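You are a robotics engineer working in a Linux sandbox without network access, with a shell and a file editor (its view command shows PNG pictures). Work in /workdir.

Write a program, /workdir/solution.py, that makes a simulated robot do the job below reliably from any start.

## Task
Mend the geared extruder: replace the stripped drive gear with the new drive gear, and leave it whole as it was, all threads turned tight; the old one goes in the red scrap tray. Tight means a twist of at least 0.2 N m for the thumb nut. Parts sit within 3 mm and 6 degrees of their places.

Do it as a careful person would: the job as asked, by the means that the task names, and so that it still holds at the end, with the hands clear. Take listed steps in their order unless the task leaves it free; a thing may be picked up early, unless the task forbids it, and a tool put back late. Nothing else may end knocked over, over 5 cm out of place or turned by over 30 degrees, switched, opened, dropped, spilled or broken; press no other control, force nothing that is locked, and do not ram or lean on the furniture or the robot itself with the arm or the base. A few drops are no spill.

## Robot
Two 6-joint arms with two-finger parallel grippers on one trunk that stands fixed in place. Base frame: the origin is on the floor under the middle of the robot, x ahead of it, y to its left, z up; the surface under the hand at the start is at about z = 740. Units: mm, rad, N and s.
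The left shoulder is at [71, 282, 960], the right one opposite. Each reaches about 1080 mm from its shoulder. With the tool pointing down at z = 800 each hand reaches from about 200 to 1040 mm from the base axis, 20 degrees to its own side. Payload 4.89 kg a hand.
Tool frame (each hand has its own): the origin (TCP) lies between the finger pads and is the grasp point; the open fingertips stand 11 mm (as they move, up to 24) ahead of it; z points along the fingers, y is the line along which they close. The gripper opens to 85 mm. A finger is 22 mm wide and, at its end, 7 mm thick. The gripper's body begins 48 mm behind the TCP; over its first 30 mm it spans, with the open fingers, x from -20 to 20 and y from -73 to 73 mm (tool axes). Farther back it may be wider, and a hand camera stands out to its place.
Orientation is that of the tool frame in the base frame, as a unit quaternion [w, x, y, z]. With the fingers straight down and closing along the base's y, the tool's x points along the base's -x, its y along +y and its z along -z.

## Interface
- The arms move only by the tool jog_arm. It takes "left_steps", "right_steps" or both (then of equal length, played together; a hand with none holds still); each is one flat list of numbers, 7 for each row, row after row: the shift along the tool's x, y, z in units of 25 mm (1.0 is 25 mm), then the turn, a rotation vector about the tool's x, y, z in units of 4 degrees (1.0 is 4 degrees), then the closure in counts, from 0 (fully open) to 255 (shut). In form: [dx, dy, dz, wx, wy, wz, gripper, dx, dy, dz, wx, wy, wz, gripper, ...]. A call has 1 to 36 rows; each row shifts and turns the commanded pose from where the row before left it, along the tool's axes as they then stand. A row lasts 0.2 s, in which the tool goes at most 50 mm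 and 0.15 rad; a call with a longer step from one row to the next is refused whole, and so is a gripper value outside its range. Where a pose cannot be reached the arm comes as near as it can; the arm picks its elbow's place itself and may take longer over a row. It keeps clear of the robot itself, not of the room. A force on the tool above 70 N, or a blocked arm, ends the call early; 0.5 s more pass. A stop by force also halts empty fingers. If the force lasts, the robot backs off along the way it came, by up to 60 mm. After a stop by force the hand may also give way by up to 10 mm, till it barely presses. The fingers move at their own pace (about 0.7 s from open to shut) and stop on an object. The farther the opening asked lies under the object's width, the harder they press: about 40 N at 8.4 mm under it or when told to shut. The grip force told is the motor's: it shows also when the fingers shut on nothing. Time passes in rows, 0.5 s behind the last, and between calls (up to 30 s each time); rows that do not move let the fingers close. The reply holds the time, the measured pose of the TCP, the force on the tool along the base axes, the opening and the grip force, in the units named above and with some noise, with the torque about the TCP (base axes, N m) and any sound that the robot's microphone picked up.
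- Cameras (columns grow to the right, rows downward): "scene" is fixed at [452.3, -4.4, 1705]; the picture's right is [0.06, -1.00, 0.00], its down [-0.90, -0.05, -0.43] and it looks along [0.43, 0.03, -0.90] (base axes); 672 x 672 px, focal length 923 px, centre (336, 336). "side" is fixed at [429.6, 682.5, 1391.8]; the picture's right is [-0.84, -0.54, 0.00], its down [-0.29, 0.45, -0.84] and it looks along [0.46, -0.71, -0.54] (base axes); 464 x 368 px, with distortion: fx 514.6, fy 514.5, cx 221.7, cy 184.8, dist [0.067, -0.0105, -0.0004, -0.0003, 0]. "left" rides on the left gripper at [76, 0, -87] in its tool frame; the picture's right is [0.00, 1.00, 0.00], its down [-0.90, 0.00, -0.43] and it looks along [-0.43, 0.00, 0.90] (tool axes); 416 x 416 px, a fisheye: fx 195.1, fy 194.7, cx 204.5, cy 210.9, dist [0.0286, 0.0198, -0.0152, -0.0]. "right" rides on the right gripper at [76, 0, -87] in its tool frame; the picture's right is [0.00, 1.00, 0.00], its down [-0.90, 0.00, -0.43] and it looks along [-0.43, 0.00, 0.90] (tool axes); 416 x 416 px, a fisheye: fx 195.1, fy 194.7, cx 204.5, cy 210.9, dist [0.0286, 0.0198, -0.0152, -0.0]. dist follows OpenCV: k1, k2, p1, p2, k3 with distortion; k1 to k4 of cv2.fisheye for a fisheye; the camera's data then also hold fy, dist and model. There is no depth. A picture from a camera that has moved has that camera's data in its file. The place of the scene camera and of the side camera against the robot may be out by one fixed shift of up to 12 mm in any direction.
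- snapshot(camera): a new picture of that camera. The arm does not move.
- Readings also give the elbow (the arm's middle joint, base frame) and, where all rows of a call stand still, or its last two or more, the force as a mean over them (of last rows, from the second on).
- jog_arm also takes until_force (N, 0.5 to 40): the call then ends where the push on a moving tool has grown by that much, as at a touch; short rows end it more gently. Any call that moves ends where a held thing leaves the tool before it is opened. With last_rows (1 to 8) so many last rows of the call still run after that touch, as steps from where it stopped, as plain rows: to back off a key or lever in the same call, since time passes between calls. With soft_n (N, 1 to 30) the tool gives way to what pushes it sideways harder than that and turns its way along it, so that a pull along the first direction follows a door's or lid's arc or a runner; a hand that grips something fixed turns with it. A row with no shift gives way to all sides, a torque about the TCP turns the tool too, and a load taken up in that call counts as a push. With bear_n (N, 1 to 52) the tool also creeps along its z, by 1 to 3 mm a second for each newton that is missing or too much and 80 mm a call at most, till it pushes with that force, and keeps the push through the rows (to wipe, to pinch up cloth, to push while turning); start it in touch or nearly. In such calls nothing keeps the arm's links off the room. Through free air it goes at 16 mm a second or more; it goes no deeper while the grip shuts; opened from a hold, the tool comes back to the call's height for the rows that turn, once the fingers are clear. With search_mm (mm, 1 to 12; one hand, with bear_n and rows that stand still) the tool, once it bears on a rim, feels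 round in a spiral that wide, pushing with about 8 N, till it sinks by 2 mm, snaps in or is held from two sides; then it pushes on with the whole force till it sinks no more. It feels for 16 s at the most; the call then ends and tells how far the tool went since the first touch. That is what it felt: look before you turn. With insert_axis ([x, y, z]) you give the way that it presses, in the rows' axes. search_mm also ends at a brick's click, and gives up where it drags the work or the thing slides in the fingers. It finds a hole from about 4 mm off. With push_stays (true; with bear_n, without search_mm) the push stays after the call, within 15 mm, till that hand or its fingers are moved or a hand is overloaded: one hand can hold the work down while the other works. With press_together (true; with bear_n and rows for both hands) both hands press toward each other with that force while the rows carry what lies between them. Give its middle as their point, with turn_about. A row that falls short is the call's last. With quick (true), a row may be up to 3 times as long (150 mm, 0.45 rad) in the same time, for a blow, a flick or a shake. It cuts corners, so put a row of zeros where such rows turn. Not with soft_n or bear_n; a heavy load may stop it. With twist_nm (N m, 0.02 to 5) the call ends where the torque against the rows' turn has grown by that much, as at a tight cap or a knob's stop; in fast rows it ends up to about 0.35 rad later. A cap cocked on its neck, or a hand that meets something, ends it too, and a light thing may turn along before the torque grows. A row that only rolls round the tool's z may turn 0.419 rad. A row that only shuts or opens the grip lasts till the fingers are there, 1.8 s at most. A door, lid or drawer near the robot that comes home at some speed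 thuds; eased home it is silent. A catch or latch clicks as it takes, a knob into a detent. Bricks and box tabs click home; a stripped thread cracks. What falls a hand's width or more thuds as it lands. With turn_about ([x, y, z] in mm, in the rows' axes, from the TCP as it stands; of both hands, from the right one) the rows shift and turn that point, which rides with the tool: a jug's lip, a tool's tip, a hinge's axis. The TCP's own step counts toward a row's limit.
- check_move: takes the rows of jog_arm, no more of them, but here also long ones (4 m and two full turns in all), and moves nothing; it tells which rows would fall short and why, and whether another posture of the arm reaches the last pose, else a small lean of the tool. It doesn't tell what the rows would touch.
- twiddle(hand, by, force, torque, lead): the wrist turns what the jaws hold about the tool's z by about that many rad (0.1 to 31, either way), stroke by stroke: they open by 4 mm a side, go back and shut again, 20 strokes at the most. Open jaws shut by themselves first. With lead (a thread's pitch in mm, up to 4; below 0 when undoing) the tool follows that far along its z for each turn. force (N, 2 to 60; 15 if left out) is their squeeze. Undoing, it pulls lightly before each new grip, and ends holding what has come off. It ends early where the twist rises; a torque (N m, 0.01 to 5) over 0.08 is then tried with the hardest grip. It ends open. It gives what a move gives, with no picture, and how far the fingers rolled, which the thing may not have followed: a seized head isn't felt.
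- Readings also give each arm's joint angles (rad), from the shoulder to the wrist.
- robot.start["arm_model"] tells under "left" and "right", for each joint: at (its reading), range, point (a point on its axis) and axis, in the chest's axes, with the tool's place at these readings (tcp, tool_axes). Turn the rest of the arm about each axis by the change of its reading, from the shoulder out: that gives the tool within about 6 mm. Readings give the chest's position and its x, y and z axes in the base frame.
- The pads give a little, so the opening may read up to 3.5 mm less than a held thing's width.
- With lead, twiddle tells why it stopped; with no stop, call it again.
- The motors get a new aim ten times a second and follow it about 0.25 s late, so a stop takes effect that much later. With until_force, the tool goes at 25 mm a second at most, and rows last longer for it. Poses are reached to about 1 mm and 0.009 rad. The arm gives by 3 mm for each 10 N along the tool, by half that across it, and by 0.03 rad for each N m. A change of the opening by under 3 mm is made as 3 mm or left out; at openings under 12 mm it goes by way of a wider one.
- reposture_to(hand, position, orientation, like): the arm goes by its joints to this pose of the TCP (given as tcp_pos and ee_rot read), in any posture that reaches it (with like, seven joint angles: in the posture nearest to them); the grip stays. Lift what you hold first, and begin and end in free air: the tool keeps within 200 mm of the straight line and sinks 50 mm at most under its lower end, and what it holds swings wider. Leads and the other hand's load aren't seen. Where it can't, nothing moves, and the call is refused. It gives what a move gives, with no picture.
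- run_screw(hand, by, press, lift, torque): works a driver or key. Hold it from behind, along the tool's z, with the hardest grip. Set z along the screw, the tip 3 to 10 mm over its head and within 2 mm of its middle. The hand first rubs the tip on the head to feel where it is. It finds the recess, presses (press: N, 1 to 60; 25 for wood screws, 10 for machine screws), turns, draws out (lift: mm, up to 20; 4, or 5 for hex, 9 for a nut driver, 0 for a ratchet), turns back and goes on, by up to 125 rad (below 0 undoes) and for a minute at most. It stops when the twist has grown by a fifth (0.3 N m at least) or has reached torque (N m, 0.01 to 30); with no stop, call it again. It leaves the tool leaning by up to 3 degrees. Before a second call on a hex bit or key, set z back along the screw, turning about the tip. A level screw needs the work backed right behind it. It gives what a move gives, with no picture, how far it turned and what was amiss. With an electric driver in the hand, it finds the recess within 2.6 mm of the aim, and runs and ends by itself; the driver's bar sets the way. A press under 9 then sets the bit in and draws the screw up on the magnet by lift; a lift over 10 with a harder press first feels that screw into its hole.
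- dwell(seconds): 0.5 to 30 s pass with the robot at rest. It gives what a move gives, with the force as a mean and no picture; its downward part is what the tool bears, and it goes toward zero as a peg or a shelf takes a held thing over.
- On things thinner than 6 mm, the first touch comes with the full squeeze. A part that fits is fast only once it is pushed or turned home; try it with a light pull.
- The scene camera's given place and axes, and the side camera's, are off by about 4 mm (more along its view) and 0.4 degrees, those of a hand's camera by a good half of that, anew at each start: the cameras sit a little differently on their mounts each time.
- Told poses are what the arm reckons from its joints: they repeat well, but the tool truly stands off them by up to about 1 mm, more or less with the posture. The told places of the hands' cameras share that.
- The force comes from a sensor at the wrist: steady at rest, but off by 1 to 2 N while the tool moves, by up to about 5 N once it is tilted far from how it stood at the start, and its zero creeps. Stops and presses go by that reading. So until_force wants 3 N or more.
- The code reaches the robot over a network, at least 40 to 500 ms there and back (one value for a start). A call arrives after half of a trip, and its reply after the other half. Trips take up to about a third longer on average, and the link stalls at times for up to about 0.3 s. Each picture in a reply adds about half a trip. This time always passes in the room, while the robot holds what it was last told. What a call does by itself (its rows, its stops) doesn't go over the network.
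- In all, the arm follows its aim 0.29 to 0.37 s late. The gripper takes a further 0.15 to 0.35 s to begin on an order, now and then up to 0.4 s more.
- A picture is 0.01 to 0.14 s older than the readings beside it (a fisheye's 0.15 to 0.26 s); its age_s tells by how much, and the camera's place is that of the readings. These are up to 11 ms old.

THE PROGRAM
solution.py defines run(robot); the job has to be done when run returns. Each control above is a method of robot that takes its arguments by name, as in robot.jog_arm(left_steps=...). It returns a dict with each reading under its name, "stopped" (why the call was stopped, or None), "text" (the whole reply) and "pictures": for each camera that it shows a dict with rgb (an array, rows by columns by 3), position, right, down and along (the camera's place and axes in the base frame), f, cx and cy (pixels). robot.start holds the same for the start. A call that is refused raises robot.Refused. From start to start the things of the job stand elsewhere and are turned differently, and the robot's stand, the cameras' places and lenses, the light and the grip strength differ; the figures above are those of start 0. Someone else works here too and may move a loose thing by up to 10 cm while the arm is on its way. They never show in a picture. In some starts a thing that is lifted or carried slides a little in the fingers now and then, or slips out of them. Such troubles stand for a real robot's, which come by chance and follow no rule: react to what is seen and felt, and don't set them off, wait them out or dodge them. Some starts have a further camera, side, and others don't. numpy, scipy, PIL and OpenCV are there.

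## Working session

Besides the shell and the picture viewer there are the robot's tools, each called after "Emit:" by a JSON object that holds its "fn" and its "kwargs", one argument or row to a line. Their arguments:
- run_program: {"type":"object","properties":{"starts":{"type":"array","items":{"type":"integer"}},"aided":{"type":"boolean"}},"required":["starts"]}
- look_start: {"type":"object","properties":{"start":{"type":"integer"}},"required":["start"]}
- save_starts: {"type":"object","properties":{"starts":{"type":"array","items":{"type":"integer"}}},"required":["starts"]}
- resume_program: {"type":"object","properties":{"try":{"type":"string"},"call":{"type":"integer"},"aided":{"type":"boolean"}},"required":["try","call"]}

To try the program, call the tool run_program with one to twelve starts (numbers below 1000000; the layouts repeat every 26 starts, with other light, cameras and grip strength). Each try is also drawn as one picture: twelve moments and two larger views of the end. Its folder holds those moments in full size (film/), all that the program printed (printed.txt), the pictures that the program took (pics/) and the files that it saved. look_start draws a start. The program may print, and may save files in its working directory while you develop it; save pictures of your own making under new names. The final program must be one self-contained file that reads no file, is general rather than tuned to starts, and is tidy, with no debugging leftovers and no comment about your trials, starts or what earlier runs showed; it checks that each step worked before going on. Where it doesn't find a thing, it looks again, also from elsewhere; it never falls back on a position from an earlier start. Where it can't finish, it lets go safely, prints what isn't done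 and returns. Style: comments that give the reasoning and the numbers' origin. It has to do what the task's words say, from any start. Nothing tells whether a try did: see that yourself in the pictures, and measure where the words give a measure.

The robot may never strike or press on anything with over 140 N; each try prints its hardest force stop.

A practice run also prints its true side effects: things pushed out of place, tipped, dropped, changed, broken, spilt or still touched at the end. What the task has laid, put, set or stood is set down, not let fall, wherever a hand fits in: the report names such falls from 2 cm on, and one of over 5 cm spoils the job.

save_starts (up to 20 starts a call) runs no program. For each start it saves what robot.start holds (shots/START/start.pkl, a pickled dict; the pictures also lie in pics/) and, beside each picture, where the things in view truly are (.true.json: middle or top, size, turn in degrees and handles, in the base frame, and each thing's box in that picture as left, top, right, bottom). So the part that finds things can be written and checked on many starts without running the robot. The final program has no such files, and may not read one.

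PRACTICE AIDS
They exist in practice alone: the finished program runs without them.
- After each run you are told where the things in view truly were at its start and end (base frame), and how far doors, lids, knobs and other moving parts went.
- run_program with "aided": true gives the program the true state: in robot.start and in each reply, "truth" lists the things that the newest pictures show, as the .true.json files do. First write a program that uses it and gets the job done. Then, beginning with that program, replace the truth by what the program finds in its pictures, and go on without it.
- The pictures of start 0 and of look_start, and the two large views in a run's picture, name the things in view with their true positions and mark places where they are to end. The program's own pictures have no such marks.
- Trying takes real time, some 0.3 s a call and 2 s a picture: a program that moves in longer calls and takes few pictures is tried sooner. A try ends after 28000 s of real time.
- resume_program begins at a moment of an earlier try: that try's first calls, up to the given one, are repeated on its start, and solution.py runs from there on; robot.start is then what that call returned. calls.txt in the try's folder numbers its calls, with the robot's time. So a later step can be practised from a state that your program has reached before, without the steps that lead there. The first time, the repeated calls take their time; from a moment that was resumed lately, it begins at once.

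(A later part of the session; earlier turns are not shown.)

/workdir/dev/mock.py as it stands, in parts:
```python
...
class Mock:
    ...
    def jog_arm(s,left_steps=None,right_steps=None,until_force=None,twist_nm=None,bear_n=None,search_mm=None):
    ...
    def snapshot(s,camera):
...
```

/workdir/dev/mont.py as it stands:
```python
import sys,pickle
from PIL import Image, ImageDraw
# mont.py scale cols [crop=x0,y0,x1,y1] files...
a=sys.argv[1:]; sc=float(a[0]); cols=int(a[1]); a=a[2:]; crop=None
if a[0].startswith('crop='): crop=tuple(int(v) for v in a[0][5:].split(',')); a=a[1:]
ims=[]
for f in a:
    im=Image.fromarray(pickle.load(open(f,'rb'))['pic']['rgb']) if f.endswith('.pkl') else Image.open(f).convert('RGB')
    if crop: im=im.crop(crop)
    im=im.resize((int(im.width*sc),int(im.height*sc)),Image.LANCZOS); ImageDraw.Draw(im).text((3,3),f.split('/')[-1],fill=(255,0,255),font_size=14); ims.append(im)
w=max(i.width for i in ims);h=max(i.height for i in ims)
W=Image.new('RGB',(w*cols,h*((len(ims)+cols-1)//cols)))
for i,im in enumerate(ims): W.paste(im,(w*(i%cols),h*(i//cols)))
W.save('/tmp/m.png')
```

```bash
cd /workdir && md5sum solution.py dev/solution_015.py && cat > dev/probe_twist.py <<'EOF'
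import math
import numpy as np
SIDE = "left"
def run(robot):
    last = dict(robot.start)
    def jog(rows, **o):
        last.update(robot.jog_arm(**{SIDE + "_steps": [float(v) for r in rows for v in r]}, **o))
    def row(a, c):
        return [0, 0, 0, 0, 0, math.degrees(a) / 4, c]
    def wound():
        return -last[SIDE + "_joint angles"][6]
    def say(tag):
        m = last[SIDE + "_moment"][2] - idle
        t = robot.snapshot(camera=SIDE)["truth"]
        t = t["things"] if isinstance(t, dict) else t
        p = last[SIDE + "_tcp_pos"]
        nuts = sorted((x for x in t if x["name"] == "thumb nut"), key=lambda x: abs(x["centre"][1] - p[1]))
        body = [x["yaw"] for x in t if x["name"] == "extruder body"]
        print("%s wrist %.1f twist %.2f w %.1f fz %.1f nut %s body %s" % (tag, math.degrees(wound()), m, last[SIDE + "_gripper_width"],
              last[SIDE + "_wrist_force"][2], nuts[0]["yaw"] if nuts else None, body))
    OPEN = 3 * (85.3 - 35)
    idle = 0.0
    say("start")
    for cycle in range(3):
        n = max(1, math.ceil(abs(wound()) / 0.415))
        back = [row(-wound() / n, OPEN)] * n if cycle == 0 else []
        jog([row(0, OPEN)] + back + [row(0, OPEN)] * 2)
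        idle = last[SIDE + "_moment"][2]
        say("open")
        jog([row(0, 255)] * 2)
        say("shut")
        for i in range(8):
            jog([row(0.07, 255)] + [row(0, 255)] * 2)
            say("c%d s%d" % (cycle, i + 1))
    for cycle in range(2):
        jog([row(0, OPEN)] * 3)
        say("open")
        jog([row(0, 255)] * 2)
        for i in range(12):
            jog([row(-0.09, 255)] + [row(0, 255)] * 2)
            say("undo%d s%d" % (cycle, i + 1))
    jog([row(0, OPEN)] * 3)
EOF
cp dev/probe_twist.py solution.py
```

```text
732e3fbd4103d85aed1f1b215003f146  solution.py
732e3fbd4103d85aed1f1b215003f146  dev/solution_015.py
```

Emit:
{"fn": "resume_program", "kwargs": {
  "try": "015_start75",
  "call": 264,
  "aided": true
}}

```text
start 75: the program ran to its end; ended at 792 s after 116 calls; force stops 0; side effects: ex body is still touched; picture: runs/017_start75/film.png
truly, at the start (base frame, mm): extruder body middle [859.0, 78.0, 791.0], turned -100.0 degrees; motor pinion middle [868.0, 111.0, 800.0], turned -100.0 degrees; new drive gear middle [880.0, -131.0, 753.0], turned -47.0 degrees; gear guard middle [862.0, 78.0, 823.0], turned -100.0 degrees; thumb nut middle [872.0, 135.0, 834.0], turned -100.0 degrees; thumb nut middle [852.0, 21.0, 834.0], turned -100.0 degrees; feed knob middle [862.0, 78.0, 839.0], turned -100.0 degrees; stripped drive gear middle [862.0, 78.0, 803.0], turned -93.0 degrees; red scrap tray top [738.0, -159.0, 744.0], turned 22.0 degrees; scrap tray middle [738.0, -159.0, 754.0], turned 22.0 degrees
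truly, at the end (base frame, mm): extruder body middle [569.0, 21.0, 792.0], turned -88.0 degrees; motor pinion middle [571.0, 55.0, 801.0], turned -98.0 degrees; new drive gear middle [572.0, 21.0, 804.0], turned 45.0 degrees; gear guard middle [572.0, 21.0, 823.0], turned -88.0 degrees; thumb nut middle [570.0, 79.0, 834.0], turned 80.0 degrees; thumb nut middle [574.0, -37.0, 834.0], turned -91.0 degrees; feed knob middle [659.0, 151.0, 749.0], turned -91.0 degrees; stripped drive gear middle [736.0, -156.0, 757.0], turned -172.0 degrees; red scrap tray top [738.0, -159.0, 744.0], turned 22.0 degrees; scrap tray middle [738.0, -159.0, 754.0], turned 22.0 degrees
st 63.2 twist 0.09 w 27.2 fz 0.0 nut -18.0 body [-89.0]
open wrist 63.8 twist 0.00 w 35.2 fz -0.8 nut -18.0 body [-88.0]
shut wrist 63.9 twist 0.01 w 27.2 fz 0.3 nut -18.0 body [-88.0]
c2 s1 wrist 67.4 twist 0.17 w 26.8 fz -0.4 nut -18.0 body [-89.0]
c2 s2 wrist 71.0 twist 0.25 w 26.4 fz -0.6 nut -19.0 body [-89.0]
c2 s3 wrist 74.9 twist 0.37 w 26.8 fz -0.9 nut -19.0 body [-89.0]
c2 s4 wrist 78.7 twist 0.54 w 26.8 fz -0.5 nut -19.0 body [-89.0]
c2 s5 wrist 83.0 twist 0.47 w 27.2 fz 0.4 nut -20.0 body [-89.0]
c2 s6 wrist 87.1 twist 0.41 w 27.2 fz -0.3 nut -20.0 body [-89.0]
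c2 s7 wrist 91.1 twist 0.29 w 27.2 fz 0.2 nut -20.0 body [-89.0]
c2 s8 wrist 95.1 twist 0.28 w 27.2 fz 0.1 nut -20.0 body [-89.0]
open wrist 95.7 twist 0.00 w 35.2 fz -0.7 nut -20.0 body [-88.0]
undo0 s1 wrist 91.5 twist -0.39 w 27.2 fz -0.7 nut -19.0 body [-88.0]
undo0 s2 wrist 85.9 twist -0.35 w 27.2 fz -0.9 nut -19.0 body [-88.0]
undo0 s3 wrist 80.6 twist -0.29 w 27.2 fz -0.9 nut -19.0 body [-88.0]
undo0 s4 wrist 75.3 twist -0.25 w 26.8 fz -0.8 nut -19.0 body [-88.0]
undo0 s5 wrist 70.7 twist -0.45 w 26.4 fz 1.1 nut -18.0 body [-88.0]
undo0 s6 wrist 65.7 twist -0.50 w 26.8 fz -0.6 nut -14.0 body [-88.0]
undo0 s7 wrist 60.2 twist -0.43 w 26.8 fz 0.5 nut -9.0 body [-88.0]
undo0 s8 wrist 54.8 twist -0.29 w 26.8 fz -0.5 nut -4.0 body [-88.0]
undo0 s9 wrist 49.9 twist -0.27 w 26.8 fz 1.0 nut 1.0 body [-88.0]
undo0 s10 wrist 44.4 twist -0.22 w 26.8 fz 0.6 nut 6.0 body [-88.0]
undo0 s11 wrist 39.2 twist -0.15 w 26.8 fz 0.1 nut 12.0 body [-89.0]
undo0 s12 wrist 34.2 twist -0.11 w 26.8 fz -1.3 nut 17.0 body [-89.0]
open wrist 33.7 twist -0.01 w 34.4 fz -0.6 nut 17.0 body [-88.0]
undo1 s1 wrist 28.5 twist -0.01 w 26.8 fz 0.0 nut 23.0 body [-88.0]
undo1 s2 wrist 23.7 twist 0.03 w 26.8 fz -0.8 nut 27.0 body [-89.0]
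undo1 s3 wrist 18.6 twist -0.02 w 26.8 fz -0.8 nut 33.0 body [-88.0]
undo1 s4 wrist 13.3 twist 0.01 w 26.8 fz -0.9 nut 38.0 body [-88.0]
undo1 s5 wrist 7.8 twist -0.04 w 26.8 fz -1.1 nut 43.0 body [-88.0]
undo1 s6 wrist 2.8 twist -0.05 w 26.8 fz -0.7 nut 49.0 body [-88.0]
undo1 s7 wrist -2.5 twist -0.01 w 26.8 fz -0.8 nut 54.0 body [-88.0]
undo1 s8 wrist -7.3 twist -0.02 w 26.8 fz -1.0 nut 59.0 body [-88.0]
undo1 s9 wrist -12.4 twist -0.03 w 26.8 fz -0.8 nut 64.0 body [-88.0]
undo1 s10 wrist -17.6 twist -0.01 w 26.8 fz -1.0 nut 69.0 body [-88.0]
undo1 s11 wrist -22.9 twist -0.02 w 26.8 fz -1.0 nut 74.0 body [-88.0]
undo1 s12 wrist -28.2 twist -0.02 w 26.8 fz -1.0 nut 80.0 body [-89.0]
```

```bash
cd /workdir && cp dev/solution_015.py solution.py && md5sum solution.py && cat runs/$(ls runs | tail -1)/printed.txt
```

```text
732e3fbd4103d85aed1f1b215003f146  solution.py
start wrist -39.1 twist -0.15 w 27.2 fz 0.9 nut 16.0 body [-88.0]
open wrist -0.6 twist 0.00 w 34.4 fz -0.7 nut 16.0 body [-88.0]
shut wrist -0.5 twist -0.02 w 27.2 fz -0.1 nut 15.0 body [-88.0]
c0 s1 wrist 3.0 twist 0.19 w 27.2 fz -1.4 nut 12.0 body [-88.0]
c0 s2 wrist 7.1 twist 0.19 w 27.2 fz -0.8 nut 8.0 body [-88.0]
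c0 s3 wrist 10.9 twist 0.20 w 27.2 fz -0.8 nut 5.0 body [-88.0]
c0 s4 wrist 15.0 twist 0.15 w 26.8 fz -0.9 nut 5.0 body [-88.0]
c0 s5 wrist 19.0 twist 0.25 w 26.4 fz -1.1 nut 3.0 body [-89.0]
c0 s6 wrist 22.9 twist 0.33 w 26.4 fz -0.8 nut 0.0 body [-89.0]
c0 s7 wrist 26.8 twist 0.30 w 26.4 fz -0.4 nut -3.0 body [-89.0]
c0 s8 wrist 30.9 twist 0.36 w 26.4 fz 0.0 nut -6.0 body [-89.0]
open wrist 31.5 twist 0.00 w 34.4 fz -1.0 nut -6.0 body [-88.0]
shut wrist 31.6 twist -0.11 w 26.8 fz -1.0 nut -6.0 body [-88.0]
c1 s1 wrist 34.9 twist 0.49 w 26.8 fz -1.1 nut -9.0 body [-89.0]
c1 s2 wrist 38.7 twist 0.44 w 26.8 fz 0.3 nut -12.0 body [-89.0]
c1 s3 wrist 42.6 twist 0.51 w 26.8 fz -1.5 nut -15.0 body [-89.0]
c1 s4 wrist 46.4 twist 0.47 w 26.8 fz -0.7 nut -17.0 body [-89.0]
c1 s5 wrist 51.0 twist 0.47 w 27.2 fz 1.2 nut -18.0 body [-89.0]
c1 s6 wrist 55.1 twist 0.37 w 27.2 fz -0.5 nut -18.0 body [-89.0]
c1 s7 wrist 59.1 twist 0.34 w 27.2 fz -1.4 nut -18.0 body [-89.0]
c1 s8 wrist 63.2 twist 0.09 w 27.2 fz 0.0 nut -18.0 body [-89.0]
open wrist 63.8 twist 0.00 w 35.2 fz -0.8 nut -18.0 body [-88.0]
shut wrist 63.9 twist 0.01 w 27.2 fz 0.3 nut -18.0 body [-88.0]
c2 s1 wrist 67.4 twist 0.17 w 26.8 fz -0.4 nut -18.0 body [-89.0]
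c2 s2 wrist 71.0 twist 0.25 w 26.4 fz -0.6 nut -19.0 body [-89.0]
c2 s3 wrist 74.9 twist 0.37 w 26.8 fz -0.9 nut -19.0 body [-89.0]
c2 s4 wrist 78.7 twist 0.54 w 26.8 fz -0.5 nut -19.0 body [-89.0]
c2 s5 wrist 83.0 twist 0.47 w 27.2 fz 0.4 nut -20.0 body [-89.0]
c2 s6 wrist 87.1 twist 0.41 w 27.2 fz -0.3 nut -20.0 body [-89.0]
c2 s7 wrist 91.1 twist 0.29 w 27.2 fz 0.2 nut -20.0 body [-89.0]
c2 s8 wrist 95.1 twist 0.28 w 27.2 fz 0.1 nut -20.0 body [-89.0]
open wrist 95.7 twist 0.00 w 35.2 fz -0.7 nut -20.0 body [-88.0]
undo0 s1 wrist 91.5 twist -0.39 w 27.2 fz -0.7 nut -19.0 body [-88.0]
undo0 s2 wrist 85.9 twist -0.35 w 27.2 fz -0.9 nut -19.0 body [-88.0]
undo0 s3 wrist 80.6 twist -0.29 w 27.2 fz -0.9 nut -19.0 body [-88.0]
undo0 s4 wrist 75.3 twist -0.25 w 26.8 fz -0.8 nut -19.0 body [-88.0]
undo0 s5 wrist 70.7 twist -0.45 w 26.4 fz 1.1 nut -18.0 body [-88.0]
undo0 s6 wrist 65.7 twist -0.50 w 26.8 fz -0.6 nut -14.0 body [-88.0]
undo0 s7 wrist 60.2 twist -0.43 w 26.8 fz 0.5 nut -9.0 body [-88.0]
undo0 s8 wrist 54.8 twist -0.29 w 26.8 fz -0.5 nut -4.0 body [-88.0]
undo0 s9 wrist 49.9 twist -0.27 w 26.8 fz 1.0 nut 1.0 body [-88.0]
undo0 s10 wrist 44.4 twist -0.22 w 26.8 fz 0.6 nut 6.0 body [-88.0]
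undo0 s11 wrist 39.2 twist -0.15 w 26.8 fz 0.1 nut 12.0 body [-89.0]
undo0 s12 wrist 34.2 twist -0.11 w 26.8 fz -1.3 nut 17.0 body [-89.0]
open wrist 33.7 twist -0.01 w 34.4 fz -0.6 nut 17.0 body [-88.0]
undo1 s1 wrist 28.5 twist -0.01 w 26.8 fz 0.0 nut 23.0 body [-88.0]
undo1 s2 wrist 23.7 twist 0.03 w 26.8 fz -0.8 nut 27.0 body [-89.0]
undo1 s3 wrist 18.6 twist -0.02 w 26.8 fz -0.8 nut 33.0 body [-88.0]
undo1 s4 wrist 13.3 twist 0.01 w 26.8 fz -0.9 nut 38.0 body [-88.0]
undo1 s5 wrist 7.8 twist -0.04 w 26.8 fz -1.1 nut 43.0 body [-88.0]
undo1 s6 wrist 2.8 twist -0.05 w 26.8 fz -0.7 nut 49.0 body [-88.0]
undo1 s7 wrist -2.5 twist -0.01 w 26.8 fz -0.8 nut 54.0 body [-88.0]
undo1 s8 wrist -7.3 twist -0.02 w 26.8 fz -1.0 nut 59.0 body [-88.0]
undo1 s9 wrist -12.4 twist -0.03 w 26.8 fz -0.8 nut 64.0 body [-88.0]
undo1 s10 wrist -17.6 twist -0.01 w 26.8 fz -1.0 nut 69.0 body [-88.0]
undo1 s11 wrist -22.9 twist -0.02 w 26.8 fz -1.0 nut 74.0 body [-88.0]
undo1 s12 wrist -28.2 twist -0.02 w 26.8 fz -1.0 nut 80.0 body [-89.0]
```

```bash
cd /workdir && for s in 70 71 73 75 78 80 81 84 85 86 88 90; do cmp solution.py runs/015_start$s/solution.py || echo differs $s; done; echo same-checked; grep -nE "open\(|pickle|truth|imwrite|np\.load|np\.save|import os|import sys" solution.py; grep -n "print(" solution.py; ls runs/015_start90/pics | grep png | tr '\n' ' '
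P=runs/015_start88/pics; python3 dev/mont.py 0.75 4 $P/166_right.png $P/242_right.png $P/248_right.png $P/257_right.png && cp /tmp/m.png /tmp/s88.png
```

```text
same-checked
131:    def footprint(self):
1325:            print(f"Trying to {name}: {trouble}.")
1336:            print("Not done: " + "; ".join(name for name, _ in steps[done:]) + ".")
1338:    print("The new gear is in, the extruder is whole and in its place, and the old gear is in the tray.")
000_left.png 000_right.png 000_scene.png 000_side.png 006_left.png 016_left.png 019_left.png 021_left.png 024_left.png 028_right.png 030_right.png 033_right.png 035_right.png 044_left.png 060_left.png 101_left.png 109_right.png 142_right.png 154_right.png 163_right.png 165_right.png 171_right.png 173_right.png 179_right.png 194_right.png 196_right.png 202_right.png 212_right.png 214_right.png 224_right.png 226_scene.png 228_left.png 234_right.png 241_right.png 248_right.png 282_right.png 288_right.png 295_left.png 302_left.png 312_left.png 343_left.png 345_left.png 351_left.png 367_left.png 373_scene.png 375_left.png 384_left.png 
```

View /tmp/s88.png

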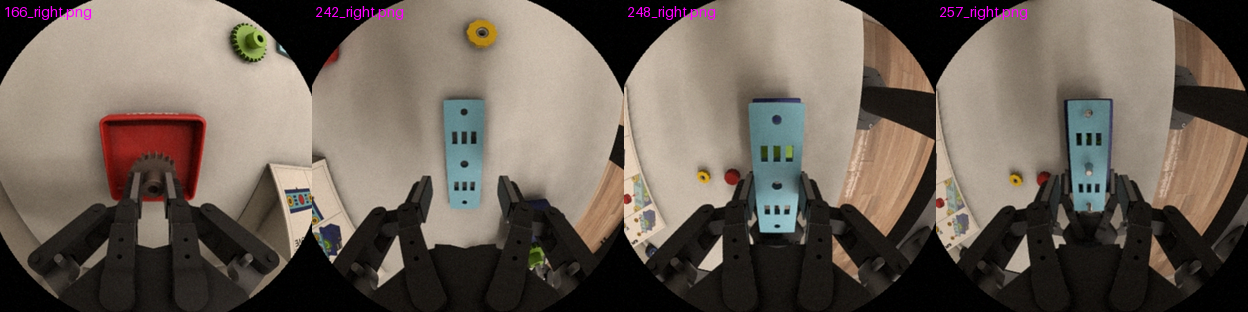

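View /workdir/runs/015_start90/film.png

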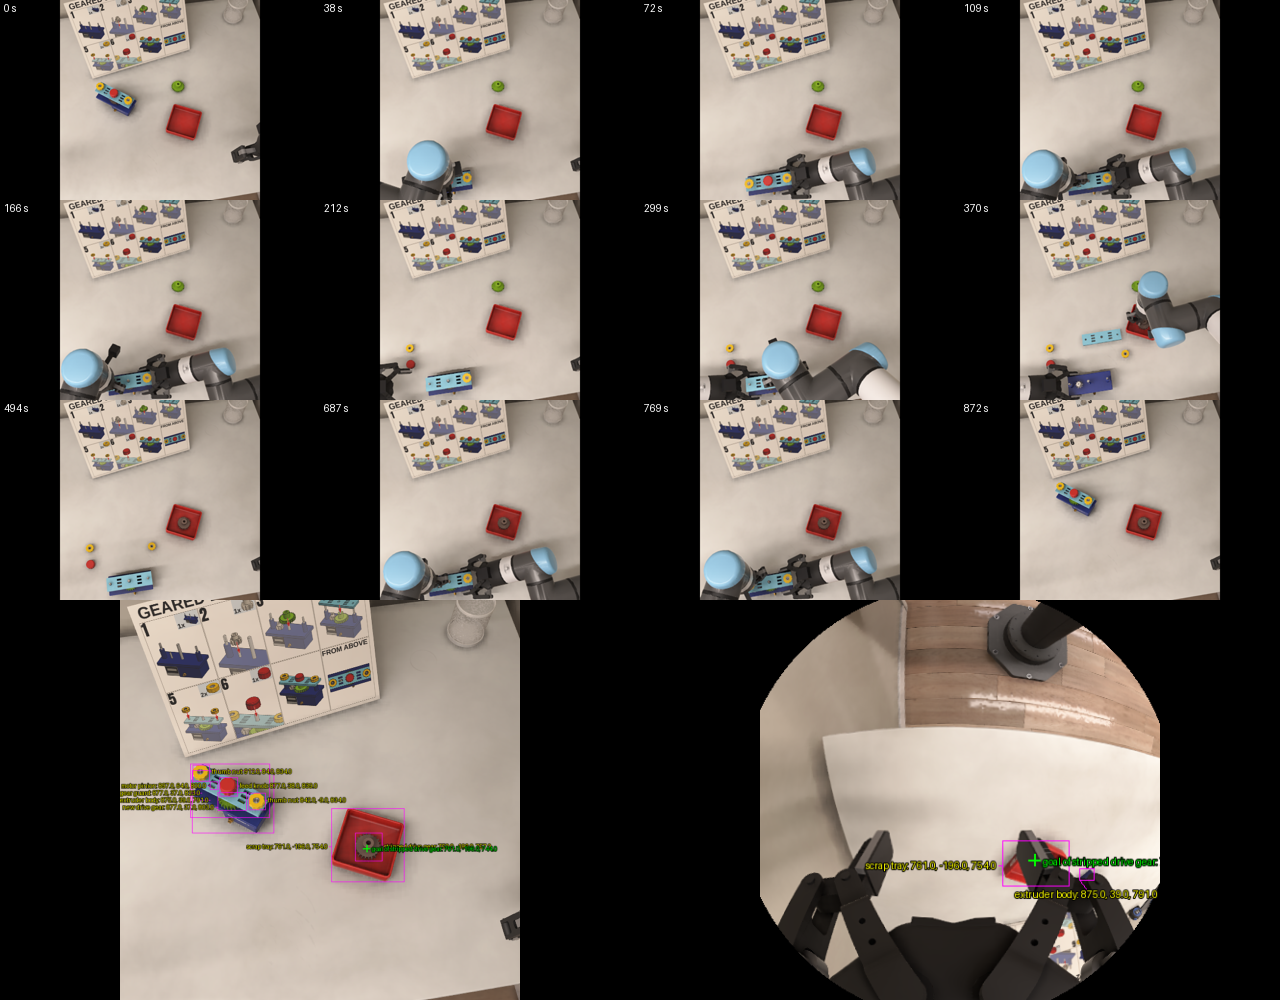

